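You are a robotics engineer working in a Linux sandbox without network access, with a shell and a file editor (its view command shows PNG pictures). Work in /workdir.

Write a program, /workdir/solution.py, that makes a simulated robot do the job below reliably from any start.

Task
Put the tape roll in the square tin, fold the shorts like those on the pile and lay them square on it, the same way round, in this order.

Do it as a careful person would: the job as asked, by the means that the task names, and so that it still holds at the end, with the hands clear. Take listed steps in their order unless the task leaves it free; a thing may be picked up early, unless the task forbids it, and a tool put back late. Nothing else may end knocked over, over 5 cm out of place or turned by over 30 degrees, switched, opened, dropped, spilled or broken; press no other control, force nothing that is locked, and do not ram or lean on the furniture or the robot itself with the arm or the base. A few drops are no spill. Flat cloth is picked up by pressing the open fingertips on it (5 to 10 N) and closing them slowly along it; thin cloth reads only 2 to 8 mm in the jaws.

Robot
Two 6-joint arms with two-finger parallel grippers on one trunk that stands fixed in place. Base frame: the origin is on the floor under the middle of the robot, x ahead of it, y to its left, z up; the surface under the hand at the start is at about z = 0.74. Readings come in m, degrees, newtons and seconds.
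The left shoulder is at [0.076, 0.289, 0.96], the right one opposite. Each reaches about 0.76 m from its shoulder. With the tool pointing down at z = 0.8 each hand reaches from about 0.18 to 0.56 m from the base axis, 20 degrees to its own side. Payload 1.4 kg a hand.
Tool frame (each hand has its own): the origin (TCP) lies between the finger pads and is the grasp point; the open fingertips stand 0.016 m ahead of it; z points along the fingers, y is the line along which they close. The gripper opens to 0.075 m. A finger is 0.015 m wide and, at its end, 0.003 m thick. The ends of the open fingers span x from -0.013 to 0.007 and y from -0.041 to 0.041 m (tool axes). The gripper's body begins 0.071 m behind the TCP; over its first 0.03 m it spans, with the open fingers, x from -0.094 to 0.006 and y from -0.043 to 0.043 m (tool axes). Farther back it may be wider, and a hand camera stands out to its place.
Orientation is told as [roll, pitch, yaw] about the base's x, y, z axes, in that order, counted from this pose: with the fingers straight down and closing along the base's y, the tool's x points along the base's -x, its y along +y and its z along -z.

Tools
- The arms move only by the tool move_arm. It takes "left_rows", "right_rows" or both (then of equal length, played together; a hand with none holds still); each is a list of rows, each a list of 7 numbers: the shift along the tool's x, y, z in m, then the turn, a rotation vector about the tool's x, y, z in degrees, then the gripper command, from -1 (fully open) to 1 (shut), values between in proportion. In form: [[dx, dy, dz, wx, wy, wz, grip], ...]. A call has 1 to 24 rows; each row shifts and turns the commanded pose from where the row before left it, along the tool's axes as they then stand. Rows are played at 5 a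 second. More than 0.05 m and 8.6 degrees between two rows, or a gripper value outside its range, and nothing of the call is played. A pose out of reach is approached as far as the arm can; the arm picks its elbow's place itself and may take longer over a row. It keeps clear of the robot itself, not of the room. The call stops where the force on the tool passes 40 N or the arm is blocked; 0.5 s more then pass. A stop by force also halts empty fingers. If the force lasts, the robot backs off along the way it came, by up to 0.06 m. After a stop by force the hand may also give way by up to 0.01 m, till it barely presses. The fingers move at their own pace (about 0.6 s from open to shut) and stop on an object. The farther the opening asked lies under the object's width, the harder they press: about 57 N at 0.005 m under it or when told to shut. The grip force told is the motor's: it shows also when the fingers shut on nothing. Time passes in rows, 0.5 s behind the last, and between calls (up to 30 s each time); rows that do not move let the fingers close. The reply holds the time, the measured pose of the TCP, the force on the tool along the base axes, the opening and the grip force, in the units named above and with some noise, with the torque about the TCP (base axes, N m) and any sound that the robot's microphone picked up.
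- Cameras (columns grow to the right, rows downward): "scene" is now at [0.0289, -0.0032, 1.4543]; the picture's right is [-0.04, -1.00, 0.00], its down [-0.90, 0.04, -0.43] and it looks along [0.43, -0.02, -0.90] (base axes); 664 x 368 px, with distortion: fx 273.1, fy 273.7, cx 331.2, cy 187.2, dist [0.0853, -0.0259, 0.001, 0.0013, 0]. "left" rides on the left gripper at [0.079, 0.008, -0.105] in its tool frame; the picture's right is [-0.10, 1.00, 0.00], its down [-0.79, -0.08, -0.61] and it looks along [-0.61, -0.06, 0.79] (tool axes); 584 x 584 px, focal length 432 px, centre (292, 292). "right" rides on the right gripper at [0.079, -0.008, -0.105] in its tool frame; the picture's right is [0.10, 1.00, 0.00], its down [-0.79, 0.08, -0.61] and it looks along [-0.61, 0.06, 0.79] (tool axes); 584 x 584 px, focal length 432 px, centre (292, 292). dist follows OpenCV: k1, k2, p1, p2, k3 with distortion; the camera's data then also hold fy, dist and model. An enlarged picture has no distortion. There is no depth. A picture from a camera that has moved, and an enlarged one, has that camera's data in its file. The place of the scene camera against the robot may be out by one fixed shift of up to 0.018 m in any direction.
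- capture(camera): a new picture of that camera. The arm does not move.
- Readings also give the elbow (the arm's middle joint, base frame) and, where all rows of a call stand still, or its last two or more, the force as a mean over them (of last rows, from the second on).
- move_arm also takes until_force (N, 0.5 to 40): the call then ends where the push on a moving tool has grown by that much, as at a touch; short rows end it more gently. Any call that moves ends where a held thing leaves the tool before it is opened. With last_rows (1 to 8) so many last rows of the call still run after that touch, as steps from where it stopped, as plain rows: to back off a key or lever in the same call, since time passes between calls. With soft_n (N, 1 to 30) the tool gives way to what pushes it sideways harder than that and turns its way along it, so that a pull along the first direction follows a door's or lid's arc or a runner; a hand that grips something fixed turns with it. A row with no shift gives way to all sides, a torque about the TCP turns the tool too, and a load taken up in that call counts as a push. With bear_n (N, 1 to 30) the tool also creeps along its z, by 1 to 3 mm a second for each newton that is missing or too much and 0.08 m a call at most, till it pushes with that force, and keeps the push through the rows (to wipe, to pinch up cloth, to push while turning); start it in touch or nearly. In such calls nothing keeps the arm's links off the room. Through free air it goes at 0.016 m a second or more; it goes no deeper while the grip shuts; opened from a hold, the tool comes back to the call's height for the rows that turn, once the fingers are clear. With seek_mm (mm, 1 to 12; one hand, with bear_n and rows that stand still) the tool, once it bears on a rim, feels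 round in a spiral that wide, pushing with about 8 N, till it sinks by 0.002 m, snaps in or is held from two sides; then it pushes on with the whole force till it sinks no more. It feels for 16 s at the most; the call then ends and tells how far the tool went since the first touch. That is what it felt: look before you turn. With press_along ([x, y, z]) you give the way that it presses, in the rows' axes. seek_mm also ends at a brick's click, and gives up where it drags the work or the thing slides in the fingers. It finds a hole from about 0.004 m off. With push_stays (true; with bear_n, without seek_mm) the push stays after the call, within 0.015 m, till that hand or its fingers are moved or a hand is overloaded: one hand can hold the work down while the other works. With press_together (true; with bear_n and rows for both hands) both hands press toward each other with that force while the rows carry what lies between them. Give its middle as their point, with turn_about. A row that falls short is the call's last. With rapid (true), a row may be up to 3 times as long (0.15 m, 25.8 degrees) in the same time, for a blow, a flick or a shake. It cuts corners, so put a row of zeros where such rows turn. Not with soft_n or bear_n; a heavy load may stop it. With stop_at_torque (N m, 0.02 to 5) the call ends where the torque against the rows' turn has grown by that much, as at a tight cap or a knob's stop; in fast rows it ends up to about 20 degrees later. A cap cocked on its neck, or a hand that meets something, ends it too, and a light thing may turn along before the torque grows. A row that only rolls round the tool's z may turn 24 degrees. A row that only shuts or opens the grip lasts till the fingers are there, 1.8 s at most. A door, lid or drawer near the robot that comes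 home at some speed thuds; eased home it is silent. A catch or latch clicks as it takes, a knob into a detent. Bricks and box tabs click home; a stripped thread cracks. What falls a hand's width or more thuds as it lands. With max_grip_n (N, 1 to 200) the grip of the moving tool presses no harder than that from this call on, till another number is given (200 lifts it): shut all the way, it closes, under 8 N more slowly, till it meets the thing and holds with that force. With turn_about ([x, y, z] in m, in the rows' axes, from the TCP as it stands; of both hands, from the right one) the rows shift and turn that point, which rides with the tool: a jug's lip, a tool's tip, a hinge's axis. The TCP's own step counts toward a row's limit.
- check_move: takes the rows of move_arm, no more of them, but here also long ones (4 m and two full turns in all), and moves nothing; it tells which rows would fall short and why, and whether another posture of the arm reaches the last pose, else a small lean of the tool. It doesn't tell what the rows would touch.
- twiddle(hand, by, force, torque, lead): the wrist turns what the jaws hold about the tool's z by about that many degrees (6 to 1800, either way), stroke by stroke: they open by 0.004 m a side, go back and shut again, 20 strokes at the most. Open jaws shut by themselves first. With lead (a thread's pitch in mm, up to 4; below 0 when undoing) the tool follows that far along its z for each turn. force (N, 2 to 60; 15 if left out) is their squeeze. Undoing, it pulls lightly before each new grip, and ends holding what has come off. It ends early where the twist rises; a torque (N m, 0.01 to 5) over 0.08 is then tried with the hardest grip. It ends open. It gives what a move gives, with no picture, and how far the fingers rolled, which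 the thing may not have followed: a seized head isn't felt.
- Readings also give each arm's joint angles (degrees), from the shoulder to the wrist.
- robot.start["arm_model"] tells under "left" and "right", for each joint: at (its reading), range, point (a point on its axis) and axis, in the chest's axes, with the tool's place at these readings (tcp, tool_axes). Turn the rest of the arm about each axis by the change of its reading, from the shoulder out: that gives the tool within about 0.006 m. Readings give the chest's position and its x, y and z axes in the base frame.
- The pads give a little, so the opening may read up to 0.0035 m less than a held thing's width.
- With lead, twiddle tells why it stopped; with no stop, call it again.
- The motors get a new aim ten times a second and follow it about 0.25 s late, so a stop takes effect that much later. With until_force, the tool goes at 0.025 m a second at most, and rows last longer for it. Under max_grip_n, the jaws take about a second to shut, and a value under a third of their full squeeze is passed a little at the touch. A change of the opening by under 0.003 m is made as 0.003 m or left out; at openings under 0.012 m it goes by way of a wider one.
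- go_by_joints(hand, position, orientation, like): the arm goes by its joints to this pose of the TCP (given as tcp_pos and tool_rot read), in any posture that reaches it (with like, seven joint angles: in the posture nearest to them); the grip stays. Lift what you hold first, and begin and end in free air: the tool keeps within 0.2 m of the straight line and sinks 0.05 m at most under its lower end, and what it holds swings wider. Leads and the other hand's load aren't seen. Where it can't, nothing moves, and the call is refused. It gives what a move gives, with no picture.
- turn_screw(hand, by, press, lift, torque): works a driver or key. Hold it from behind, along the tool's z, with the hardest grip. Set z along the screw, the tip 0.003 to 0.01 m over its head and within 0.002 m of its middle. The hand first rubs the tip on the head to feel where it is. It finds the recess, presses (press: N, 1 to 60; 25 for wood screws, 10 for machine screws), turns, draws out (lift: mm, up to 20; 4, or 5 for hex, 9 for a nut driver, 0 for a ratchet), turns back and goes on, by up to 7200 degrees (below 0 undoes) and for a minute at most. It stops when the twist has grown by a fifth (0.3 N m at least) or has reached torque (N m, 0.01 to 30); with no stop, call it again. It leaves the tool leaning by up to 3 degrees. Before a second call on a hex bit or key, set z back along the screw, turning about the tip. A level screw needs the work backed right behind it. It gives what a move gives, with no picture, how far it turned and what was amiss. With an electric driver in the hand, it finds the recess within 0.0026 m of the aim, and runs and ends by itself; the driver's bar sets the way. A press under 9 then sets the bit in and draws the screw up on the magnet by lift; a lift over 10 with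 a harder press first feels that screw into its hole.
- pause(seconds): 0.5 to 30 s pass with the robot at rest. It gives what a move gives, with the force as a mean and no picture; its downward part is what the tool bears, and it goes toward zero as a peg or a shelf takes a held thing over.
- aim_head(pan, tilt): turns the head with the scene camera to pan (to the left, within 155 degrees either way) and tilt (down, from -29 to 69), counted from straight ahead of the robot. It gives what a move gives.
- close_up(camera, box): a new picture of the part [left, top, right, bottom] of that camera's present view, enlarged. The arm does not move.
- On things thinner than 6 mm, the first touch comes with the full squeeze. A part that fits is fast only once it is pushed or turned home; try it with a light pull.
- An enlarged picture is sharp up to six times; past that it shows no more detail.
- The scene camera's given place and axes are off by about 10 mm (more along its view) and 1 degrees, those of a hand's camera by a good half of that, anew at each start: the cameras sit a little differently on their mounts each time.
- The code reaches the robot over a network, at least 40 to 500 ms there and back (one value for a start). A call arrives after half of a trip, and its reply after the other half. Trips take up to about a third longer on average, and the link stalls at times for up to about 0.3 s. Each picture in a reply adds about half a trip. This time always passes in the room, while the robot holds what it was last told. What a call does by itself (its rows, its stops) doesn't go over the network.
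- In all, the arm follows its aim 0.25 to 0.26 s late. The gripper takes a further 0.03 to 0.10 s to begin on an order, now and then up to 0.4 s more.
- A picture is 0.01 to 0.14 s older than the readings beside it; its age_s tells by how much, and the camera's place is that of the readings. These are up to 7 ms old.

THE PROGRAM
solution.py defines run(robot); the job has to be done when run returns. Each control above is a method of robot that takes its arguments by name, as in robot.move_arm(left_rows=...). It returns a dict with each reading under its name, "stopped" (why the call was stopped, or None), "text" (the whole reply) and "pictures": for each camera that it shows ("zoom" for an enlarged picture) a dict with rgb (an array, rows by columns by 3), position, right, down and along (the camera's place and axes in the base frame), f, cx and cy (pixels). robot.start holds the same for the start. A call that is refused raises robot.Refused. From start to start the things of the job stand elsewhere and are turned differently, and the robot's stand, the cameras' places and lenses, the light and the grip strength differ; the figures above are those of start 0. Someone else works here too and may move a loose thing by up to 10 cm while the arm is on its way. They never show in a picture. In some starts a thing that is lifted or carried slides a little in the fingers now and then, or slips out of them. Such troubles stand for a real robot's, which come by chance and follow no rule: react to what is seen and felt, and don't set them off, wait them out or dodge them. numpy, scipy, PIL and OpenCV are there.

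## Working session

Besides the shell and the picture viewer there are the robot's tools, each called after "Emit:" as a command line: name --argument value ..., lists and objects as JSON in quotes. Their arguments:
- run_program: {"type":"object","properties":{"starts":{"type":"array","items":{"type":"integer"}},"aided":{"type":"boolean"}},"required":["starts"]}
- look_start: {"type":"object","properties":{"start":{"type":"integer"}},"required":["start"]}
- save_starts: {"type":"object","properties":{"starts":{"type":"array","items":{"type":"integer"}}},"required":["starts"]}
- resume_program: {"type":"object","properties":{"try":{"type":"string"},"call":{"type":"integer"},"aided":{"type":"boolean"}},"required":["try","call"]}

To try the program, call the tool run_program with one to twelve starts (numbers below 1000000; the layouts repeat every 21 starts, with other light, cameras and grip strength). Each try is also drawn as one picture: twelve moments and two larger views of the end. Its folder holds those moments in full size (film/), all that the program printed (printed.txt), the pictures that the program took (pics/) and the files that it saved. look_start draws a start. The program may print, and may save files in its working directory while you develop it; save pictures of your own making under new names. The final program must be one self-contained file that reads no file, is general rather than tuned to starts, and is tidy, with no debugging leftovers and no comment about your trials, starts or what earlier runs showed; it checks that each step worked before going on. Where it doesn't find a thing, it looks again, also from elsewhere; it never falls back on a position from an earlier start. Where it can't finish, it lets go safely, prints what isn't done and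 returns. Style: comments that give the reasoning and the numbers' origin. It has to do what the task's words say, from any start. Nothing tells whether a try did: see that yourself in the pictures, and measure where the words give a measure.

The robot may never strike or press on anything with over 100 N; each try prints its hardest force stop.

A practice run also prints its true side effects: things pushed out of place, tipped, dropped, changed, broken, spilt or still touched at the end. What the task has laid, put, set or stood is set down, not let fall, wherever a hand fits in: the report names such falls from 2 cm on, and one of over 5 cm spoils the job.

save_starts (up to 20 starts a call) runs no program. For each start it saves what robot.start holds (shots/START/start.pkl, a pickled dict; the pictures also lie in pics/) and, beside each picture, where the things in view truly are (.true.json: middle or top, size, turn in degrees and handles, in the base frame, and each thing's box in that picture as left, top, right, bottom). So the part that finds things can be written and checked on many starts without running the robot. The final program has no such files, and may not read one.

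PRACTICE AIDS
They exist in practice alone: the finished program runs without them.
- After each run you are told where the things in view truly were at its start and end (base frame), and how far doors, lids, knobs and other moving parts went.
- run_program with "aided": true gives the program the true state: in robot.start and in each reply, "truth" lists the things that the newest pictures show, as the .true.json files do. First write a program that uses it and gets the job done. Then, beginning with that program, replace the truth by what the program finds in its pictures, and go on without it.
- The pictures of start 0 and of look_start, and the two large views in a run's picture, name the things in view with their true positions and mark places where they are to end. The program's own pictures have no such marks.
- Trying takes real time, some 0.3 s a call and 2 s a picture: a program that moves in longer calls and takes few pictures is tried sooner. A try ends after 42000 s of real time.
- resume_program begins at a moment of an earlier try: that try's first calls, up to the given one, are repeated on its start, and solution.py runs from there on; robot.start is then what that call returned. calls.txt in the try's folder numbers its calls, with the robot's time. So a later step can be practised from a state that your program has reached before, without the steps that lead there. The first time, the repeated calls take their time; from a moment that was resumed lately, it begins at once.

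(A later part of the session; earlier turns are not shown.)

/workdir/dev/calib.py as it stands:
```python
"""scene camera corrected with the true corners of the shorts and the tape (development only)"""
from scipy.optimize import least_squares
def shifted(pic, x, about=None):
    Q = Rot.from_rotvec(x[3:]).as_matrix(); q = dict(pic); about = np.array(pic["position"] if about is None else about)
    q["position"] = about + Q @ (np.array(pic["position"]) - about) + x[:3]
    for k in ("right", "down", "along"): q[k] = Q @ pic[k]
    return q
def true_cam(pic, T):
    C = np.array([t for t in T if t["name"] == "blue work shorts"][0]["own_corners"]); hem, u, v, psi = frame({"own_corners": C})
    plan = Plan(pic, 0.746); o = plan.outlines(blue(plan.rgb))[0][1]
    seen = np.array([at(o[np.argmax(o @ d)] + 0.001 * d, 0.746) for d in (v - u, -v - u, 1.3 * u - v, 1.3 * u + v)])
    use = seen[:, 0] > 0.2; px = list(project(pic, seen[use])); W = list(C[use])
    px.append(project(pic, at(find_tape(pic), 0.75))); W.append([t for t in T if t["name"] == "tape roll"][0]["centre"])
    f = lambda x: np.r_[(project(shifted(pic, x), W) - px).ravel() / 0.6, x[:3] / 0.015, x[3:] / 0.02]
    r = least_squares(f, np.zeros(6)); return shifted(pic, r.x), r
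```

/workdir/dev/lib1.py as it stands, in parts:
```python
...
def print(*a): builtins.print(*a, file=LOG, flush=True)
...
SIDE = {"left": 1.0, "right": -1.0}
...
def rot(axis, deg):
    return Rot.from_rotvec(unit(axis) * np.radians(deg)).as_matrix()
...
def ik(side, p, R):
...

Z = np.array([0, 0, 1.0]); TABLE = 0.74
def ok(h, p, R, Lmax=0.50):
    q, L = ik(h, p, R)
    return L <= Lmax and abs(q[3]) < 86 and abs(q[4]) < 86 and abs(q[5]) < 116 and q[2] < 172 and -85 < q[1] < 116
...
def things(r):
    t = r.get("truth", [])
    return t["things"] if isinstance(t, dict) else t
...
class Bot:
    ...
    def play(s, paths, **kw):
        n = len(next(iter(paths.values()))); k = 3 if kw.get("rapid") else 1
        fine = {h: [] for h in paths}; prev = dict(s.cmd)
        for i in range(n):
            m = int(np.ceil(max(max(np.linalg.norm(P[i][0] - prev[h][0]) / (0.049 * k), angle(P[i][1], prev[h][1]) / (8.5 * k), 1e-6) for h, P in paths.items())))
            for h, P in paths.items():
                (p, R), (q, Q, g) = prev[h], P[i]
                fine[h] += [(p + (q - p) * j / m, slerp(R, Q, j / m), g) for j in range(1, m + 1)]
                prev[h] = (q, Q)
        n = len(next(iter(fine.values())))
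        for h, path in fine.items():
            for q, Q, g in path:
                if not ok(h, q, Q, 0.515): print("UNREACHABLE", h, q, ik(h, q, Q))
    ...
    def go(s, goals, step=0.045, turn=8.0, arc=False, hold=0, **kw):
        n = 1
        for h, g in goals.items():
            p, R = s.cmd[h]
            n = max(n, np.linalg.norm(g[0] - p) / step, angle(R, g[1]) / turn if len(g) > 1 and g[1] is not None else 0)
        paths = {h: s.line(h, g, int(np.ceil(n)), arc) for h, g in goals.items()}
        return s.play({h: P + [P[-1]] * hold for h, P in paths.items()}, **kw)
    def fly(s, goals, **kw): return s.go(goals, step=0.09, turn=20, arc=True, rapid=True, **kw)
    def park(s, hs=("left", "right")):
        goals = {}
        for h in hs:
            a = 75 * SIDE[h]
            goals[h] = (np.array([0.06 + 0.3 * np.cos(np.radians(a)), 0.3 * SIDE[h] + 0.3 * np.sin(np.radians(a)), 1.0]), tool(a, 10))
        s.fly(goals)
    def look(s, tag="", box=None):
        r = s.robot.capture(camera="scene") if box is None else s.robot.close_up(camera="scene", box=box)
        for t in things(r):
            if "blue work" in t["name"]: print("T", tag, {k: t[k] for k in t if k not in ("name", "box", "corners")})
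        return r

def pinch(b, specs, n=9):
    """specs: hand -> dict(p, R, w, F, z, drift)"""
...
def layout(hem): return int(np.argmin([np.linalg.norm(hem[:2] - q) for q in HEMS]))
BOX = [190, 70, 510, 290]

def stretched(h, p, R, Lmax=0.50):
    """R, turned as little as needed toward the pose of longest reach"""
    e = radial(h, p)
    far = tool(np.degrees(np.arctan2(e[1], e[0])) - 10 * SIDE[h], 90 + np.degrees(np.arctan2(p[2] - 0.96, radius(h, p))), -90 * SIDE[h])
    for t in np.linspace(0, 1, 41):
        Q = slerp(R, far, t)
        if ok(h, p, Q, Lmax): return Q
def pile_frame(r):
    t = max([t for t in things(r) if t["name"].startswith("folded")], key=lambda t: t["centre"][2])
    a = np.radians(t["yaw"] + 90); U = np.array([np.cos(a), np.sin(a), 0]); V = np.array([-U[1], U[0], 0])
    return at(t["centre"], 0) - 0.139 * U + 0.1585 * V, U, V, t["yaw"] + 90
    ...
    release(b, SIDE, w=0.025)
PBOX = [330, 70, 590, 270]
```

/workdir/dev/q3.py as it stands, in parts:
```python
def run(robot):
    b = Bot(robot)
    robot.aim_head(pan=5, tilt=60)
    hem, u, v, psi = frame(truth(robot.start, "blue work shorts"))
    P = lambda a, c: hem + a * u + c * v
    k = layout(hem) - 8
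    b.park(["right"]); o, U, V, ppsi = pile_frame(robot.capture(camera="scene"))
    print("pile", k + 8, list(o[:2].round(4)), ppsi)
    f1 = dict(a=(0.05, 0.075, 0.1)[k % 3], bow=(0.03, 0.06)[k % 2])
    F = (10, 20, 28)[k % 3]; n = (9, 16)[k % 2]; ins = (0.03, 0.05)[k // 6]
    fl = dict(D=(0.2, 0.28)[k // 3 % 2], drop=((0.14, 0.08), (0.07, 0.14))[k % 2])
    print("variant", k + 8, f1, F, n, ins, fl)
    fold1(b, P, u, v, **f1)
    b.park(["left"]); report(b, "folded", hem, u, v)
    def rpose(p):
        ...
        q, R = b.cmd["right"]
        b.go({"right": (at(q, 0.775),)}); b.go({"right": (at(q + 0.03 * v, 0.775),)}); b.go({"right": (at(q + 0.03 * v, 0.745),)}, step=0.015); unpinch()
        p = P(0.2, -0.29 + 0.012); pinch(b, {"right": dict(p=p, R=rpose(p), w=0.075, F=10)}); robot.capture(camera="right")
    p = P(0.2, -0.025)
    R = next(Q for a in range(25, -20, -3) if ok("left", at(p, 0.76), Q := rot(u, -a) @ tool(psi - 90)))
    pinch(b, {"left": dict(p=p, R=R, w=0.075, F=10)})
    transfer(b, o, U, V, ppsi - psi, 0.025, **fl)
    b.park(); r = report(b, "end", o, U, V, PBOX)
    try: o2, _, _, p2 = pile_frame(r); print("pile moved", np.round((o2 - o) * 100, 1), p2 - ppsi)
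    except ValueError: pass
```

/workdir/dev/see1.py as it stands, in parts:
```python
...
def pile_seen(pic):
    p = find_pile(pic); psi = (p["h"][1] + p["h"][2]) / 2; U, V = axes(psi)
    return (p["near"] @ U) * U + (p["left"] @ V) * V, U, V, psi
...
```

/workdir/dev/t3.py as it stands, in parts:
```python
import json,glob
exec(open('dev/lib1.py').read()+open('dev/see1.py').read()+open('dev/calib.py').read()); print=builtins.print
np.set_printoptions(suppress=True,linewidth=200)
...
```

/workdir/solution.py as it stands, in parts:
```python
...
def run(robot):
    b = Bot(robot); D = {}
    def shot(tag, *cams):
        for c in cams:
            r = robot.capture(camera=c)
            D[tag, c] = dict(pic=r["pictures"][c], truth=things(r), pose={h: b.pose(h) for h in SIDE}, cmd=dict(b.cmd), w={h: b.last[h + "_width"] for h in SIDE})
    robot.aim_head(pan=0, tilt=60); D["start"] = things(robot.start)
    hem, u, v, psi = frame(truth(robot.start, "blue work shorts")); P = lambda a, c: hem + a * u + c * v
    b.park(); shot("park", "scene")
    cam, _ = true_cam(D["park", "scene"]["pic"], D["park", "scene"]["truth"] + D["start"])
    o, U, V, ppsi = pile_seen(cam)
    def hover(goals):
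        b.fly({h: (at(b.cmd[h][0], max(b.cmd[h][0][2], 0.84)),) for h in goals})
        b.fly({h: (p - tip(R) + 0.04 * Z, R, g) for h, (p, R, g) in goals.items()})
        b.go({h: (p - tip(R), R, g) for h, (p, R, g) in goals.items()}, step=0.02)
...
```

View /workdir/start0/pics/000_scene.png

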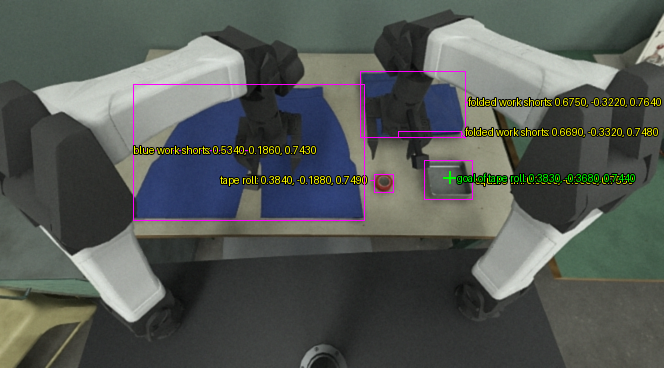

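```bash
cd /workdir && python - <<'E'
s=open('dev/q3.py').read()
s=s.replace('''robot.aim_head(pan=5, tilt=60)''','''robot.aim_head(pan=0, tilt=60)''')
s=s.replace('''b.park(["right"]); o, U, V, ppsi = pile_frame(robot.capture(camera="scene"))''','''b.park(); r = robot.capture(camera="scene")
    cam, _ = true_cam(r["pictures"]["scene"], things(r) + things(robot.start)); o, U, V, ppsi = pile_seen(cam)
    robot.close_up(camera="scene", box=PBOX)''')
s=s.replace('''    try: o2, _, _, p2 = pile_frame(r); print("pile moved", np.round((o2 - o) * 100, 1), p2 - ppsi)
    except ValueError: pass
''','')
open('dev/q3.py','w').write(s)
s=open('dev/lib1.py').read()
s=s.replace("BOX = [190, 70, 510, 290]","BOX = [170, 70, 490, 290]").replace("PBOX = [330, 70, 590, 270]","PBOX = [300, 70, 560, 270]")
open('dev/lib1.py','w').write(s)
E
cat dev/lib1.py dev/see1.py dev/calib.py dev/q3.py > solution.py && python dev/dry.py 8 9 10 11 12 13 14 15 16 17 18 19 && grep -E "==|UNREA|smax|no le" log.txt | head -50; ls runs | tail -30; ls runs/012_start*/ | head -20
```

```text
== 8
no level pose right [0.50143018 0.07019566 0.        ] [0.972074   0.23467452 0.        ]
no level pose right [0.50143018 0.07019566 0.        ] [0.972074   0.23467452 0.        ]
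no level pose right [0.50143018 0.07019566 0.        ] [0.972074   0.23467452 0.        ]
no level pose right [0.50565432 0.05269833 0.        ] [0.972074   0.23467452 0.        ]
smax 0.16 span 0.253
UNREACHABLE right [ 0.60303364 -0.3524598   0.87132909] (array([ -19.98199597,   48.84369043,   79.64588704,   36.1937221 ,
UNREACHABLE right [ 0.55912787 -0.4263284   0.88741296] (array([-30.65663939,  68.24455753,  38.10428046,  96.90371586,
UNREACHABLE right [ 0.50604947 -0.48831276  0.90349682] (array([-38.87851561,  78.87006887,  13.76      , 123.75282238,
UNREACHABLE right [ 0.44634676 -0.53743783  0.91958068] (array([-45.28406738,  76.10980885,  13.76      , 127.64843372,
UNREACHABLE right [ 0.3826373  -0.57321936  0.93566455] (array([-50.57962201,  72.22057267,  13.76      , 126.99751417,
UNREACHABLE right [ 0.31751925 -0.59566025  0.95174841] (array([-55.43492925,  67.20810668,  13.76      , 123.6854585 ,
UNREACHABLE right [ 0.25348562 -0.60523164  0.96783227] (array([-60.53374358,  42.1780588 ,  52.19007052,  99.16496667,
== 9
smax 0.16 span 0.253
UNREACHABLE right [ 0.4048156  -0.49242087  0.81448494] (array([ -38.29150525,   27.00689488,  153.09933354,  -49.82434847,
UNREACHABLE right [ 0.39298027 -0.49326239  0.83591574] (array([ -40.14454532,   18.98604883,  154.92943265,  -42.77059287,
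UNREACHABLE right [ 0.37945418 -0.49422413  0.86040808] (array([ -42.4243935 ,    9.56689786,  156.01797585,  -33.2933245 ,
== 10
smax 0.16 span 0.253
== 11
UNREACHABLE right [0.45924887 0.08150657 0.8       ] (array([ 42.96104658,  80.64084541,  13.76      ,  73.3595215 ,
smax 0.16 span 0.253
UNREACHABLE right [ 0.47620328 -0.40310533  0.87731795] (array([ -29.38717345,   20.11250963,  124.06670434,   13.49765154,
UNREACHABLE right [ 0.44383973 -0.45158143  0.8926532 ] (array([-40.50128266,  28.34695765, 104.62672516,  52.63038613,
UNREACHABLE right [ 0.40624032 -0.49339027  0.90798846] (array([-48.42788249,  36.08350932,  87.36955304,  77.25016193,
UNREACHABLE right [ 0.36458663 -0.52803446  0.92332372] (array([-54.03038789,  40.55253944,  74.17457371,  90.30196128,
UNREACHABLE right [ 0.32009515 -0.55520993  0.93865897] (array([-58.19761066,  41.29101526,  66.31159197,  95.73307703,
UNREACHABLE right [ 0.27398725 -0.57480578  0.95399423] (array([-61.67761162,  37.52825805,  65.65017062,  94.67557615,
UNREACHABLE right [ 0.2274598  -0.58689968  0.96932949] (array([-6.51387443e+01,  2.94770266e+01,  7.17635622e+01,  8.84534729e+01,
== 12
smax 0.08 span 0.253
UNREACHABLE left [0.64566015 0.19323902 0.88864615] (array([ -0.74111772,  48.07380165,  74.22498676,  29.17411742,
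UNREACHABLE left [0.61838796 0.3032676  0.90256538] (array([  13.13365141,   57.68028081,   49.44728545,   71.0163818 ,
UNREACHABLE left [0.57189956 0.39951869 0.91648461] (array([  24.74990827,   73.79347784,   13.76      ,  108.09252362,
UNREACHABLE left [0.51032926 0.47891704 0.93040384] (array([  34.41634762,   71.82766148,   13.76      ,  116.49453595,
UNREACHABLE left [0.43824242 0.53943334 0.94432307] (array([ 42.70564068,  68.86008343,  13.76      , 118.96464207,
UNREACHABLE left [0.36039345 0.58012961 0.95824231] (array([ 50.23076389,  64.80563979,  13.76      , 118.06211252,
UNREACHABLE left [0.28148333 0.6011518  0.97216154] (array([ 57.61485501,  40.1739649 ,  53.36944616,  95.08058559,
== 13
smax 0.16 span 0.253
UNREACHABLE right [ 0.52358128 -0.45309456  0.83619941] (array([ -25.54651494,   31.29039214,  129.17772863,  -29.30425841,
UNREACHABLE right [ 0.51071662 -0.45698465  0.86088087] (array([ -27.06657158,   24.99756284,  130.90244994,  -24.02934979,
== 14
UNREACHABLE right [0.4813531  0.02689581 0.8       ] (array([ 38.51482874,  78.50158961,  17.84442502,  76.08473763,
smax 0.16 span 0.253
== 15
smax 0.145 span 0.253
UNREACHABLE right [ 0.44816605 -0.53314618  0.81480162] (array([ -38.40349832,   30.8902946 ,  137.85949813,  -36.46350468,
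UNREACHABLE right [ 0.43660821 -0.53378949  0.83667578] (array([ -39.83143408,   24.62076438,  139.64147827,  -31.32843215,
009_start1
010_start0
011_start13
011_start16
011_start3
011_start9
012_start0
012_start1
012_start10
012_start11
012_start2
012_start3
012_start4
012_start5
012_start6
012_start7
012_start8
012_start9
013_start10
013_start11
013_start12
013_start13
013_start14
013_start15
013_start16
013_start17
013_start18
013_start19
013_start8
013_start9
runs/012_start0/:
calls.txt
film
film.png
log.txt
pics
printed.txt
solution.py

runs/012_start1/:
calls.txt
film
film.png
log.txt
pics
printed.txt
solution.py

runs/012_start10/:
calls.txt
```

```bash
cd /workdir && python - <<'E'
s=open('dev/lib1.py').read()
s=s.replace('''

Z = np.array([0, 0, 1.0]); TABLE = 0.74''','''
def fk(side, q):
    a = np.radians(q[0]); er = np.array([np.cos(a), np.sin(a), 0]); n = np.array([-er[1], er[0], 0])
    way = lambda deg: np.cos(np.radians(deg)) * er + np.sin(np.radians(deg)) * Z
    d = way(90 - q[1] - q[2] - q[3]); z = np.cos(np.radians(q[4])) * d + np.sin(np.radians(q[4])) * n
    x = rot(z, q[5]) @ np.cross(n, d)
    p = [0.06, 0.3 * SIDE[side], 0.96] + 0.02 * er + 0.264 * way(90 - q[1]) + 0.2522 * way(103.76 - q[1] - q[2]) + 0.074 * d + 0.1663 * z + 0.044 * x
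    return p, np.column_stack([x, np.cross(z, x), z])

Z = np.array([0, 0, 1.0]); TABLE = 0.74''')
s=s.replace('''    def fly(s, goals, **kw): return s.go(goals, step=0.09, turn=20, arc=True, rapid=True, **kw)''','''    def fly(s, goals, **kw):
        ends = {}
        for h, g in goals.items():
            p, R = s.cmd[h]; Q = g[1] if len(g) > 1 and g[1] is not None else R
            ends[h] = (ik(h, p, R)[0], ik(h, g[0], Q)[0], p[2], g[0][2], g[2] if len(g) > 2 else s.grip[h], np.linalg.norm(g[0] - p))
        n = int(np.ceil(max(max(np.abs((b - a) / [10, 12, 16, 18, 18, 22]).max(), d / 0.09, 1e-3) for a, b, _, _, _, d in ends.values())))
        paths = {}
        for h, (a, b, z0, z1, g, _) in ends.items():
            paths[h] = []
            for t in np.arange(1, n + 1) / n:
                q = a + (b - a) * t
                while fk(h, q)[0][2] < z0 + (z1 - z0) * t - 0.003: q[1] -= 0.5
                paths[h].append((*fk(h, q), g))
        return s.play(paths, rapid=True, **kw)''')
open('dev/lib1.py','w').write(s)
E
cat dev/lib1.py dev/see1.py dev/calib.py dev/q3.py > solution.py && python dev/dry.py 8 9 10 11 12 13 14 15 16 17 18 19 && grep -E "==|UNREA|smax" log.txt | cut -c1-100 | head -50
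```

```text
== 8
smax 0.16 span 0.253
== 9
smax 0.16 span 0.253
UNREACHABLE right [ 0.4048156  -0.49242087  0.81448494] (array([ -38.29150525,   27.00689488,  153.0
UNREACHABLE right [ 0.39298027 -0.49326239  0.83591574] (array([ -40.14454532,   18.98604883,  154.9
UNREACHABLE right [ 0.37945418 -0.49422413  0.86040808] (array([ -42.4243935 ,    9.56689786,  156.0
== 10
smax 0.16 span 0.253
== 11
UNREACHABLE right [0.45924887 0.08150657 0.8       ] (array([ 42.96104658,  80.64084541,  13.76     
smax 0.16 span 0.253
== 12
smax 0.08 span 0.253
== 13
smax 0.16 span 0.253
UNREACHABLE right [ 0.52358128 -0.45309456  0.83619941] (array([ -25.54651494,   31.29039214,  129.1
UNREACHABLE right [ 0.51071662 -0.45698465  0.86088087] (array([ -27.06657158,   24.99756284,  130.9
== 14
UNREACHABLE right [0.4813531  0.02689581 0.8       ] (array([ 38.51482874,  78.50158961,  17.8444250
smax 0.16 span 0.253
== 15
smax 0.145 span 0.253
UNREACHABLE right [ 0.44816605 -0.53314618  0.81480162] (array([ -38.40349832,   30.8902946 ,  137.8
UNREACHABLE right [ 0.43660821 -0.53378949  0.83667578] (array([ -39.83143408,   24.62076438,  139.6
UNREACHABLE right [ 0.42339924 -0.5345247   0.86167482] (array([ -41.562288  ,   17.46782476,  140.8
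== 16
smax 0.16 span 0.253
== 17
smax 0.16 span 0.253
== 18
smax 0.16 span 0.253
== 19
smax 0.13 span 0.253
```

```bash
cd /workdir && python - <<'E'
s=open('dev/lib1.py').read()
s=s.replace('''        fine = {h: [] for h in paths}; prev = dict(s.cmd)
''','''        fine = {h: [] for h in paths}; prev = dict(s.cmd)
        paths = {h: [(q, Q if (S := stretched(h, q, Q, 0.511)) is None else S, g) for q, Q, g in P] for h, P in paths.items()}
''')
open('dev/lib1.py','w').write(s)
E
cat dev/lib1.py dev/see1.py dev/calib.py dev/q3.py > solution.py && python dev/dry.py 8 9 10 11 12 13 14 15 16 17 18 19 && grep -E "UNREA" log.txt | cut -c1-100 | head -50
```

```text
(no output)
```

Emit:
run_program --starts '[8,9,10,11,12,13,14,15,16,17,18,19]' --aided true

```text
start 8: the program ran to its end; ended at 74 s after 30 calls; force stops 0; side effects: none; picture: runs/014_start8/film.png
truly, at the start (base frame, m): tape roll middle [0.397, -0.055, 0.749], turned 12.0 degrees; tin top [0.491, -0.241, 0.744], turned -76.0 degrees; blue work shorts middle [0.477, 0.333, 0.743], its own corners (two of the hem, then the upper outer ends) [[0.17, 0.584, 0.747], [0.322, -0.032, 0.746], [0.759, 0.198, 0.747], [0.665, 0.579, 0.751]], the middle of its top edge [0.712, 0.39, 0.742], 100% lying open; square tin middle [0.491, -0.241, 0.755], turned -76.0 degrees
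truly, at the end (base frame, m): tape roll middle [0.408, -0.078, 0.749], turned 22.0 degrees; tin top [0.491, -0.241, 0.744], turned -76.0 degrees; blue work shorts middle [0.741, -0.069, 0.783], its own corners (two of the hem, then the upper outer ends) [[0.839, -0.212, 0.772], [0.864, -0.214, 0.761], [0.814, -0.091, 0.773], [0.892, -0.089, 0.78]], the middle of its top edge [0.844, 0.089, 0.781], 31% lying open

start 9: the program ran to its end; ended at 74 s after 29 calls; force stops 0; side effects: none; picture: runs/014_start9/film.png
truly, at the start (base frame, m): tape roll middle [0.24, -0.218, 0.749], turned -35.0 degrees; tin top [0.25, -0.324, 0.744], turned -4.0 degrees; blue work shorts middle [0.425, 0.165, 0.743], its own corners (two of the hem, then the upper outer ends) [[0.2, 0.491, 0.747], [0.174, -0.143, 0.746], [0.658, -0.043, 0.747], [0.673, 0.349, 0.751]], the middle of its top edge [0.666, 0.155, 0.742], 100% lying open; folded work shorts middle [0.508, -0.341, 0.764], turned -79.0 degrees; square tin middle [0.25, -0.324, 0.755], turned -4.0 degrees; folded work shorts middle [0.504, -0.346, 0.748], turned -81.0 degrees
truly, at the end (base frame, m): tape roll middle [0.24, -0.218, 0.749], turned -35.0 degrees; tin top [0.25, -0.324, 0.744], turned -4.0 degrees; blue work shorts middle [0.521, -0.324, 0.781], its own corners (two of the hem, then the upper outer ends) [[0.588, -0.49, 0.767], [0.617, -0.495, 0.76], [0.674, -0.373, 0.753], [0.671, -0.355, 0.778]], the middle of its top edge [0.653, -0.18, 0.769], 32% lying open; square tin middle [0.25, -0.324, 0.755], turned -4.0 degrees

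start 10: the program ran to its end; ended at 78 s after 35 calls; force stops 0; side effects: none; picture: runs/014_start10/film.png
truly, at the start (base frame, m): tape roll middle [0.368, -0.15, 0.749], turned -148.0 degrees; tin top [0.363, -0.29, 0.744], turned -92.0 degrees; blue work shorts middle [0.509, 0.264, 0.743], its own corners (two of the hem, then the upper outer ends) [[0.284, 0.591, 0.747], [0.258, -0.043, 0.746], [0.742, 0.056, 0.747], [0.757, 0.449, 0.751]], the middle of its top edge [0.75, 0.254, 0.742], 100% lying open; square tin middle [0.363, -0.29, 0.755], turned -92.0 degrees; folded work shorts middle [0.617, -0.246, 0.764], turned -84.0 degrees; folded work shorts middle [0.612, -0.254, 0.748], turned -86.0 degrees
truly, at the end (base frame, m): tape roll middle [0.368, -0.15, 0.749], turned -148.0 degrees; tin top [0.363, -0.29, 0.744], turned -92.0 degrees; blue work shorts middle [0.623, -0.232, 0.782], its own corners (two of the hem, then the upper outer ends) [[0.682, -0.358, 0.773], [0.705, -0.41, 0.758], [0.766, -0.297, 0.75], [0.758, -0.277, 0.803]], the middle of its top edge [0.76, -0.132, 0.775], 32% lying open; square tin middle [0.363, -0.29, 0.755], turned -92.0 degrees

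start 11: the program ran to its end; ended at 99 s after 38 calls; force stops 0; side effects: none; picture: runs/014_start11/film.png
truly, at the start (base frame, m): tape roll middle [0.395, -0.055, 0.749], turned 36.0 degrees; tin top [0.382, -0.251, 0.744], turned -89.0 degrees; blue work shorts middle [0.493, 0.312, 0.743], its own corners (two of the hem, then the upper outer ends) [[0.248, 0.623, 0.747], [0.262, -0.011, 0.746], [0.739, 0.119, 0.747], [0.73, 0.511, 0.751]], the middle of its top edge [0.735, 0.317, 0.742], 100% lying open; square tin middle [0.382, -0.251, 0.755], turned -89.0 degrees
truly, at the end (base frame, m): tape roll middle [0.395, -0.055, 0.749], turned 36.0 degrees; tin top [0.382, -0.251, 0.744], turned -89.0 degrees; blue work shorts middle [0.642, -0.109, 0.779], its own corners (two of the hem, then the upper outer ends) [[0.686, -0.284, 0.774], [0.598, -0.109, 0.773], [0.734, 0.011, 0.744], [0.775, -0.217, 0.785]], the middle of its top edge [0.749, -0.033, 0.785], 36% lying open

start 12: the program ran to its end; ended at 69 s after 30 calls; force stops 0; side effects: none; picture: runs/014_start12/film.png
truly, at the start (base frame, m): tape roll middle [0.346, -0.155, 0.749], turned 104.0 degrees; tin top [0.469, -0.322, 0.744], turned -85.0 degrees; blue work shorts middle [0.543, 0.247, 0.743], its own corners (two of the hem, then the upper outer ends) [[0.278, 0.542, 0.747], [0.334, -0.09, 0.746], [0.801, 0.07, 0.747], [0.766, 0.462, 0.751]], the middle of its top edge [0.784, 0.268, 0.742], 100% lying open; square tin middle [0.469, -0.322, 0.755], turned -85.0 degrees
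truly, at the end (base frame, m): tape roll middle [0.346, -0.155, 0.749], turned 104.0 degrees; tin top [0.469, -0.322, 0.744], turned -85.0 degrees; blue work shorts middle [0.737, -0.173, 0.789], its own corners (two of the hem, then the upper outer ends) [[0.679, -0.319, 0.773], [0.685, -0.174, 0.773], [0.818, -0.188, 0.773], [0.839, -0.297, 0.783]], the middle of its top edge [0.89, -0.11, 0.79], 30% lying open

start 13: the program ran to its end; ended at 114 s after 48 calls; force stops 0; side effects: none; picture: runs/014_start13/film.png
truly, at the start (base frame, m): tape roll middle [0.353, -0.149, 0.749], turned -175.0 degrees; tin top [0.352, -0.365, 0.744], turned -85.0 degrees; blue work shorts middle [0.431, 0.203, 0.743], its own corners (two of the hem, then the upper outer ends) [[0.169, 0.501, 0.747], [0.219, -0.132, 0.746], [0.688, 0.024, 0.747], [0.656, 0.416, 0.751]], the middle of its top edge [0.672, 0.222, 0.742], 100% lying open; square tin middle [0.352, -0.365, 0.755], turned -85.0 degrees; folded work shorts middle [0.61, -0.281, 0.764], turned -69.0 degrees; folded work shorts middle [0.605, -0.285, 0.748], turned -72.0 degrees
truly, at the end (base frame, m): tape roll middle [0.363, -0.164, 0.749], turned -164.0 degrees; tin top [0.352, -0.365, 0.744], turned -85.0 degrees; blue work shorts middle [0.617, -0.18, 0.788], its own corners (two of the hem, then the upper outer ends) [[0.496, -0.199, 0.773], [0.51, -0.179, 0.773], [0.696, -0.196, 0.775], [0.768, -0.208, 0.764]], the middle of its top edge [0.681, -0.038, 0.759], 19% lying open; square tin middle [0.352, -0.365, 0.755], turned -85.0 degrees

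start 14: the program ran to its end; ended at 71 s after 31 calls; force stops 0; side effects: none; picture: runs/014_start14/film.png
truly, at the start (base frame, m): tape roll middle [0.359, -0.195, 0.749], turned -101.0 degrees; tin top [0.397, -0.326, 0.744], turned -90.0 degrees; blue work shorts middle [0.52, 0.234, 0.743], its own corners (two of the hem, then the upper outer ends) [[0.282, 0.551, 0.747], [0.282, -0.083, 0.746], [0.762, 0.036, 0.747], [0.761, 0.429, 0.751]], the middle of its top edge [0.762, 0.234, 0.742], 100% lying open; square tin middle [0.397, -0.326, 0.755], turned -90.0 degrees
truly, at the end (base frame, m): tape roll middle [0.359, -0.195, 0.749], turned -101.0 degrees; tin top [0.397, -0.326, 0.744], turned -90.0 degrees; blue work shorts middle [0.634, -0.186, 0.792], its own corners (two of the hem, then the upper outer ends) [[0.693, -0.376, 0.773], [0.488, -0.241, 0.773], [0.559, -0.122, 0.774], [0.791, -0.243, 0.78]], the middle of its top edge [0.667, -0.147, 0.773], 28% lying open; square tin middle [0.397, -0.326, 0.755], turned -90.0 degrees

start 15: the program ran to its end; ended at 61 s after 29 calls; force stops 0; side effects: none; picture: runs/014_start15/film.png
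truly, at the start (base frame, m): tape roll middle [0.337, -0.26, 0.749], turned 36.0 degrees; tin top [0.278, -0.398, 0.744], turned -103.0 degrees; blue work shorts middle [0.525, 0.119, 0.743], its own corners (two of the hem, then the upper outer ends) [[0.366, 0.482, 0.747], [0.221, -0.136, 0.746], [0.715, -0.129, 0.747], [0.804, 0.254, 0.751]], the middle of its top edge [0.761, 0.064, 0.742], 100% lying open; square tin middle [0.278, -0.398, 0.755], turned -103.0 degrees; folded work shorts middle [0.564, -0.389, 0.764], turned -85.0 degrees; folded work shorts middle [0.557, -0.39, 0.748], turned -88.0 degrees
truly, at the end (base frame, m): tape roll middle [0.337, -0.26, 0.749], turned 36.0 degrees; tin top [0.278, -0.398, 0.744], turned -103.0 degrees; blue work shorts middle [0.526, -0.377, 0.785], its own corners (two of the hem, then the upper outer ends) [[0.578, -0.494, 0.773], [0.645, -0.518, 0.774], [0.684, -0.396, 0.776], [0.671, -0.393, 0.794]], the middle of its top edge [0.646, -0.218, 0.795], 30% lying open; square tin middle [0.278, -0.398, 0.755], turned -103.0 degrees

start 16: the program ran to its end; ended at 76 s after 29 calls; force stops 0; side effects: none; picture: runs/014_start16/film.png
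truly, at the start (base frame, m): tape roll middle [0.304, -0.264, 0.749], turned 5.0 degrees; tin top [0.284, -0.401, 0.744], turned -94.0 degrees; blue work shorts middle [0.449, 0.148, 0.743], its own corners (two of the hem, then the upper outer ends) [[0.236, 0.483, 0.747], [0.188, -0.15, 0.746], [0.675, -0.068, 0.747], [0.704, 0.324, 0.751]], the middle of its top edge [0.69, 0.13, 0.742], 100% lying open; square tin middle [0.284, -0.401, 0.755], turned -94.0 degrees; folded work shorts middle [0.541, -0.319, 0.764], turned -93.0 degrees; folded work shorts middle [0.532, -0.333, 0.748], turned -96.0 degrees
truly, at the end (base frame, m): tape roll middle [0.304, -0.264, 0.749], turned 5.0 degrees; tin top [0.284, -0.401, 0.744], turned -94.0 degrees; blue work shorts middle [0.541, -0.305, 0.783], its own corners (two of the hem, then the upper outer ends) [[0.574, -0.471, 0.773], [0.597, -0.49, 0.775], [0.632, -0.34, 0.774], [0.691, -0.358, 0.799]], the middle of its top edge [0.697, -0.175, 0.787], 32% lying open; square tin middle [0.284, -0.401, 0.755], turned -94.0 degrees

start 17: the program ran to its end; ended at 60 s after 31 calls; force stops 0; side effects: none; picture: runs/014_start17/film.png
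truly, at the start (base frame, m): tape roll middle [0.328, -0.203, 0.749], turned -157.0 degrees; tin top [0.268, -0.323, 0.744], turned -99.0 degrees; blue work shorts middle [0.478, 0.21, 0.743], its own corners (two of the hem, then the upper outer ends) [[0.293, 0.561, 0.747], [0.193, -0.065, 0.746], [0.685, -0.024, 0.747], [0.747, 0.365, 0.751]], the middle of its top edge [0.717, 0.172, 0.742], 100% lying open; square tin middle [0.268, -0.323, 0.755], turned -99.0 degrees; folded work shorts middle [0.573, -0.285, 0.764], turned -89.0 degrees; folded work shorts middle [0.569, -0.292, 0.748], turned -92.0 degrees
truly, at the end (base frame, m): tape roll middle [0.328, -0.203, 0.749], turned -157.0 degrees; tin top [0.268, -0.323, 0.744], turned -99.0 degrees; blue work shorts middle [0.593, -0.216, 0.783], its own corners (two of the hem, then the upper outer ends) [[0.619, -0.366, 0.773], [0.61, -0.213, 0.773], [0.761, -0.162, 0.758], [0.717, -0.315, 0.789]], the middle of its top edge [0.71, -0.122, 0.789], 34% lying open; square tin middle [0.268, -0.323, 0.755], turned -99.0 degrees; front end shield middle [0.28, -0.882, 0.754], turned -99.0 degrees

start 18: the program ran to its end; ended at 73 s after 31 calls; force stops 0; side effects: none; picture: runs/014_start18/film.png
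truly, at the start (base frame, m): tape roll middle [0.376, -0.219, 0.749], turned -78.0 degrees; tin top [0.332, -0.359, 0.744], turned -91.0 degrees; blue work shorts middle [0.466, 0.198, 0.743], its own corners (two of the hem, then the upper outer ends) [[0.235, 0.52, 0.747], [0.222, -0.114, 0.746], [0.704, -0.005, 0.747], [0.711, 0.388, 0.751]], the middle of its top edge [0.708, 0.193, 0.742], 100% lying open; square tin middle [0.332, -0.359, 0.755], turned -91.0 degrees; folded work shorts middle [0.629, -0.282, 0.764], turned -83.0 degrees; folded work shorts middle [0.625, -0.29, 0.748], turned -85.0 degrees
truly, at the end (base frame, m): tape roll middle [0.376, -0.219, 0.749], turned -78.0 degrees; tin top [0.332, -0.359, 0.744], turned -91.0 degrees; blue work shorts middle [0.63, -0.263, 0.783], its own corners (two of the hem, then the upper outer ends) [[0.635, -0.364, 0.773], [0.708, -0.416, 0.772], [0.8, -0.313, 0.76], [0.775, -0.272, 0.797]], the middle of its top edge [0.772, -0.122, 0.772], 33% lying open; square tin middle [0.332, -0.359, 0.755], turned -91.0 degrees

start 19: the program ran to its end; ended at 73 s after 34 calls; force stops 0; side effects: none; picture: runs/014_start19/film.png
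truly, at the start (base frame, m): tape roll middle [0.459, -0.12, 0.749], turned 123.0 degrees; tin top [0.455, -0.255, 0.744], turned -85.0 degrees; blue work shorts middle [0.532, 0.313, 0.743], its own corners (two of the hem, then the upper outer ends) [[0.268, 0.609, 0.747], [0.321, -0.023, 0.746], [0.789, 0.135, 0.747], [0.756, 0.527, 0.751]], the middle of its top edge [0.773, 0.333, 0.742], 100% lying open; square tin middle [0.455, -0.255, 0.755], turned -85.0 degrees
truly, at the end (base frame, m): tape roll middle [0.459, -0.12, 0.749], turned 123.0 degrees; tin top [0.455, -0.255, 0.744], turned -85.0 degrees; blue work shorts middle [0.75, -0.104, 0.788], its own corners (two of the hem, then the upper outer ends) [[0.71, -0.213, 0.773], [0.757, -0.266, 0.777], [0.893, -0.182, 0.777], [0.893, -0.15, 0.802]], the middle of its top edge [0.911, 0.014, 0.773], 28% lying open
```

```bash
cd /workdir; for k in 8 9 10 11 12 13 14 15 16 17 18 19; do grep -E "variant|^folded|^end|^flung|NOTE" runs/014_start$k/log.txt | cut -c1-170; grep -E "shut|hang|flung [lr]" runs/014_start$k/log.txt | sed -E 's/.*\] (\w+) (.) .*w=([0-9.-]+).*/\1 \2 \3/' | tr '\n' ';'; echo; done; python dev/tops.py 014 -1 4 0.24 0.24 0.0014
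```

```text
variant 8 {'a': 0.05, 'bow': 0.03} 10 9 0.03 {'D': 0.2, 'drop': (0.14, 0.08)}
NOTE stopped in row 12 (left hand): the held thing left the tool; the commanded pose is now the measured one []
folded HL(0.8,-30.7,2.5) HR(0.2,-31.8,0.2) WR(48.0,-19.5,0.5) WL(47.2,-18.0,1.6) N(47.4,-0.1,1.5) top 0.771 0.51
flung HL(20.7,-28.3,1.1) HR(25.1,-28.9,0.1) WR(20.6,-17.2,3.4) WL(33.0,-17.5,0.5) N(28.1,-2.7,1.2) top 0.869 0.23
end HL(19.2,-29.4,3.2) HR(21.6,-30.1,2.1) WR(19.5,-17.0,3.3) WL(27.1,-18.6,4.0) N(26.4,-0.1,4.1) top 0.81 0.31
shut l 3.9;shut r 7.6;shut l 8.0;hang l 7.4;hang r 4.1;flung l 7.3;flung r 4.0;
variant 9 {'a': 0.075, 'bow': 0.06} 20 16 0.03 {'D': 0.2, 'drop': (0.07, 0.14)}
folded HL(1.3,-30.3,2.2) HR(0.1,-31.8,0.3) WR(48.0,-19.7,0.5) WL(48.2,-17.0,1.3) N(47.8,0.1,0.6) top 0.767 0.52
flung HL(21.0,-29.3,0.1) HR(27.4,-31.4,0.2) WR(34.7,-20.9,0.4) WL(35.2,-18.8,1.5) N(35.8,-1.6,0.1) top 0.86 0.24
NOTE None [('left hand out of reach, approached as far as the arm can', "row 1 (row 1: the arm can't take that pose from this posture; short by 0.0 m and 3.0 degrees)")]
end HL(18.4,-31.3,2.7) HR(21.1,-32.3,2.0) WR(29.1,-21.5,1.3) WL(29.1,-19.6,3.8) N(30.7,-2.1,2.9) top 0.804 0.32
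shut l 7.8;shut r 6.7;shut l 7.6;hang l 4.6;hang r 5.7;flung l 4.3;flung r 5.7;
variant 10 {'a': 0.1, 'bow': 0.03} 28 9 0.03 {'D': 0.2, 'drop': (0.14, 0.08)}
NOTE stopped in row 11 (left hand): the held thing left the tool; the commanded pose is now the measured one []
folded HL(0.3,-27.2,1.5) HR(0.3,-31.7,0.3) WR(47.7,-19.4,0.6) WL(46.8,-16.6,2.2) N(47.6,0.3,0.4) top 0.774 0.52
NOTE stopped in row 11 (left hand): the held thing left the tool; the commanded pose is now the measured one []
NOTE None [('right hand out of reach, approached as far as the arm can', 'row 5 (row 5: joint 4 at its end (1 is at the shoulder); short by 0.004 m and 0.0 degrees)')]
flung HL(23.1,-25.4,1.2) HR(26.4,-31.5,0.2) WR(29.3,-21.7,0.2) WL(35.9,-19.0,2.8) N(27.7,-6.5,1.7) top 0.869 0.24
NOTE None [('left hand out of reach, approached as far as the arm can', "row 1 (row 1: the arm can't take that pose from this posture; short by 0.0 m and 4.0 degrees)")]
end HL(18.3,-27.2,3.3) HR(20.0,-32.6,1.8) WR(27.4,-22.1,1.0) WL(26.8,-20.0,6.3) N(28.7,-5.6,3.5) top 0.806 0.32
shut l 0.0;shut l 2.2;shut r 6.5;shut l 8.7;hang l 8.1;hang r 5.0;flung l 7.7;flung r 5.0;
variant 11 {'a': 0.05, 'bow': 0.06} 10 16 0.03 {'D': 0.28, 'drop': (0.07, 0.14)}
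folded HL(1.7,-28.9,4.4) HR(0.2,-31.8,0.3) WR(47.9,-19.5,0.4) WL(47.3,-19.2,1.6) N(47.5,-0.6,1.9) top 0.784 0.5
NOTE stopped in row 17 (right hand): the held thing left the tool; the commanded pose is now the measured one []
NOTE stopped in row 5 (right hand): the held thing left the tool; the commanded pose is now the measured one []
NOTE stopped in row 15 (right hand): the held thing left the tool; the commanded pose is now the measured one []
NOTE stopped in row 4 (right hand): the held thing left the tool; the commanded pose is now the measured one []
flung HL(22.2,-25.2,3.0) HR(12.6,-7.2,4.1) WR(26.7,0.3,0.3) WL(35.8,-21.0,1.2) N(36.0,-1.2,0.2) top 0.86 0.31
NOTE None [('left hand out of reach, approached as far as the arm can', "row 1 (row 1: the arm can't take that pose from this posture; short by 0.0 m and 4.0 degrees)")]
end HL(17.3,-26.2,3.4) HR(12.4,-7.3,3.3) WR(28.3,1.6,0.4) WL(27.5,-21.6,4.5) N(28.8,-3.0,4.5) top 0.814 0.36
shut l 3.9;shut r 3.3;shut r 8.1;shut l 8.7;hang l 3.9;hang r 4.5;flung l 3.9;flung r 4.5;
variant 12 {'a': 0.075, 'bow': 0.03} 20 9 0.03 {'D': 0.28, 'drop': (0.14, 0.08)}
folded HL(0.9,-32.8,1.6) HR(0.1,-31.8,0.2) WR(48.0,-19.5,0.4) WL(47.6,-19.0,1.3) N(47.5,-0.7,2.0) top 0.77 0.5
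NOTE stopped in row 11 (right hand): the held thing left the tool; the commanded pose is now the measured one []
flung HL(9.7,-25.3,3.3) HR(6.5,-11.2,3.3) WR(19.7,-9.1,3.3) WL(24.6,-19.1,4.3) N(24.6,0.3,5.0) top 0.868 0.25
end HL(9.7,-25.3,3.3) HR(6.5,-11.2,3.3) WR(19.7,-9.1,3.3) WL(24.6,-19.1,4.3) N(24.6,0.3,5.0) top 0.826 0.3
shut l 2.8;shut r 6.7;shut l 7.8;hang l 6.7;hang r 3.4;flung l 6.4;flung r 3.4;
variant 13 {'a': 0.1, 'bow': 0.06} 28 16 0.03 {'D': 0.28, 'drop': (0.07, 0.14)}
folded HL(8.4,-22.8,2.4) HR(0.1,-31.7,0.4) WR(48.0,-19.5,0.4) WL(48.3,-18.1,1.4) N(47.7,0.0,1.3) top 0.768 0.51
NOTE stopped in row 18 (right hand): the held thing left the tool; the commanded pose is now the measured one []
flung HL(6.7,-3.9,4.4) HR(8.0,-2.1,3.5) WR(24.9,-6.1,3.8) WL(39.1,-10.2,0.7) N(31.5,7.3,1.4) top 0.86 0.19
end HL(5.5,-3.3,3.3) HR(7.5,-1.9,3.3) WR(24.3,-10.0,3.5) WL(30.7,-13.6,2.4) N(28.5,5.3,1.9) top 0.838 0.19
shut l 6.2;shut r 2.3;shut r 3.1;shut r 3.4;shut r 0.0;shut l 8.3;hang l 6.8;hang r 0.0;flung l 6.8;flung r 0.0;
variant 14 {'a': 0.05, 'bow': 0.03} 10 9 0.05 {'D': 0.2, 'drop': (0.14, 0.08)}
folded HL(1.5,-26.6,2.1) HR(0.3,-31.7,0.4) WR(47.9,-19.4,0.7) WL(47.3,-14.0,1.9) N(47.5,0.3,0.2) top 0.771 0.54
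NOTE stopped in row 14 (right hand): the held thing left the tool; the commanded pose is now the measured one []
NOTE stopped in row 13 (left hand): the held thing left the tool; the commanded pose is now the measured one []
flung HL(22.0,-27.2,2.6) HR(-0.3,-10.3,3.4) WR(7.5,-0.6,3.5) WL(31.8,-15.9,0.2) N(18.0,-4.6,3.3) top 0.877 0.26
NOTE None [('left hand out of reach, approached as far as the arm can', "row 1 (row 1: the arm can't take that pose from this posture; short by 0.0 m and 5.0 degrees)")]
end HL(16.8,-27.3,3.3) HR(-0.9,-10.3,3.3) WR(8.3,0.1,3.4) WL(28.9,-16.1,4.0) N(18.5,-4.3,3.3) top 0.829 0.28
shut l 2.0;shut r 8.7;shut l 7.1;hang l 6.5;hang r 3.6;flung l 6.5;flung r 3.6;
variant 15 {'a': 0.075, 'bow': 0.06} 20 16 0.05 {'D': 0.2, 'drop': (0.07, 0.14)}
folded HL(1.3,-29.9,2.5) HR(0.1,-31.8,0.2) WR(48.0,-19.7,0.5) WL(47.9,-17.8,1.7) N(47.7,0.0,1.0) top 0.771 0.51
flung HL(13.6,-25.1,3.3) HR(20.0,-28.1,3.8) WR(24.9,-16.4,3.6) WL(23.6,-15.6,5.7) N(22.8,0.7,6.2) top 0.875 0.17
end HL(13.6,-25.3,3.3) HR(20.1,-28.2,3.4) WR(24.9,-16.4,3.6) WL(23.7,-16.0,5.4) N(22.6,1.7,5.5) top 0.816 0.3
shut l 2.0;shut r 10.7;shut l 8.4;hang l 6.1;hang r 7.8;flung l 6.1;flung r 7.5;
variant 16 {'a': 0.1, 'bow': 0.03} 28 9 0.05 {'D': 0.2, 'drop': (0.14, 0.08)}
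folded HL(1.8,-32.2,1.6) HR(0.2,-31.8,0.2) WR(48.0,-19.7,0.4) WL(48.5,-17.6,1.5) N(47.8,0.1,0.9) top 0.767 0.52
flung HL(21.5,-27.7,0.8) HR(25.3,-30.3,0.1) WR(25.3,-17.8,3.7) WL(36.0,-17.9,0.9) N(31.6,-3.1,0.1) top 0.874 0.24
end HL(17.4,-30.2,3.3) HR(19.8,-32.0,3.5) WR(22.5,-16.8,3.4) WL(28.4,-18.3,5.9) N(28.0,0.0,4.7) top 0.807 0.32
shut l 6.2;shut r 8.3;shut l 8.5;hang l 7.6;hang r 7.1;flung l 7.6;flung r 7.0;
variant 17 {'a': 0.05, 'bow': 0.06} 10 16 0.05 {'D': 0.28, 'drop': (0.07, 0.14)}
folded HL(0.2,-30.6,2.2) HR(0.4,-31.7,0.2) WR(47.6,-19.3,0.5) WL(46.8,-18.5,1.6) N(47.3,-0.1,1.6) top 0.771 0.51
NOTE stopped in row 17 (right hand): the held thing left the tool; the commanded pose is now the measured one []
NOTE stopped in row 10 (left hand): the held thing left the tool; the commanded pose is now the measured one []
flung HL(17.9,-22.5,3.3) HR(17.1,-8.0,3.3) WR(37.0,-2.6,0.1) WL(34.1,-19.5,0.9) N(34.4,0.0,1.9) top 0.893 0.28
end HL(17.5,-23.3,3.3) HR(16.8,-7.9,3.3) WR(31.9,-3.0,1.8) WL(27.3,-18.3,4.9) N(26.9,1.0,4.9) top 0.808 0.34
shut l 2.1;shut r 7.8;shut l 6.7;hang l 5.5;hang r 3.2;flung l 5.5;flung r 2.9;
variant 18 {'a': 0.075, 'bow': 0.03} 20 9 0.05 {'D': 0.28, 'drop': (0.14, 0.08)}
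NOTE stopped in row 12 (left hand): the held thing left the tool; the commanded pose is now the measured one []
folded HL(1.3,-26.9,1.6) HR(0.2,-31.7,0.3) WR(47.8,-19.5,0.6) WL(47.4,-14.4,2.1) N(47.7,0.3,0.2) top 0.768 0.54
NOTE stopped in row 13 (left hand): the held thing left the tool; the commanded pose is now the measured one []
flung HL(16.7,-22.2,3.3) HR(21.3,-27.5,0.1) WR(36.9,-20.8,0.7) WL(36.2,-16.1,2.2) N(36.5,-1.5,0.2) top 0.897 0.26
end HL(12.5,-23.1,3.3) HR(19.0,-29.3,3.2) WR(29.5,-20.2,2.0) WL(27.6,-15.8,5.7) N(29.2,-0.9,3.2) top 0.815 0.33
shut l 2.2;shut r 8.1;shut l 9.0;hang l 4.7;hang r 4.0;flung l 4.7;flung r 4.0;
variant 19 {'a': 0.1, 'bow': 0.06} 28 16 0.05 {'D': 0.28, 'drop': (0.07, 0.14)}
NOTE stopped in row 12 (left hand): the held thing left the tool; the commanded pose is now the measured one []
folded HL(0.7,-27.0,2.2) HR(0.3,-31.6,0.3) WR(47.8,-19.4,0.6) WL(46.9,-17.1,2.3) N(47.6,0.3,0.4) top 0.775 0.51
flung HL(5.4,-24.8,3.3) HR(10.1,-30.0,3.7) WR(24.0,-22.7,3.8) WL(24.1,-19.5,6.3) N(27.1,-3.3,3.4) top 0.854 0.2
end HL(5.5,-24.7,3.3) HR(9.9,-30.2,3.7) WR(24.0,-22.7,3.7) WL(24.2,-19.5,6.2) N(26.9,-3.2,3.3) top 0.826 0.28
shut l 0.0;shut l 2.1;shut r 7.0;shut l 9.0;hang l 7.5;hang r 6.6;flung l 7.3;flung r 6.5;Traceback (most recent call last):
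  File "/workdir/dev/tops.py", line 13, in <module>
    m=(f[...,2]>f[...,1]+25).astype(np.uint8); m=cv2.erode(m,np.ones((5,5))); n,lab,st,ce=cv2.connectedComponentsWithStats(m); k=1+np.argmax(st[1:,4])
                                                                                                                                   ~~~~~~~~~^^^^^^^^^^
    return _wrapfunc(a, 'argmax', axis=axis, out=out, **kwds)
    return bound(*args, **kwds)
ValueError: attempt to get argmax of an empty sequence
```

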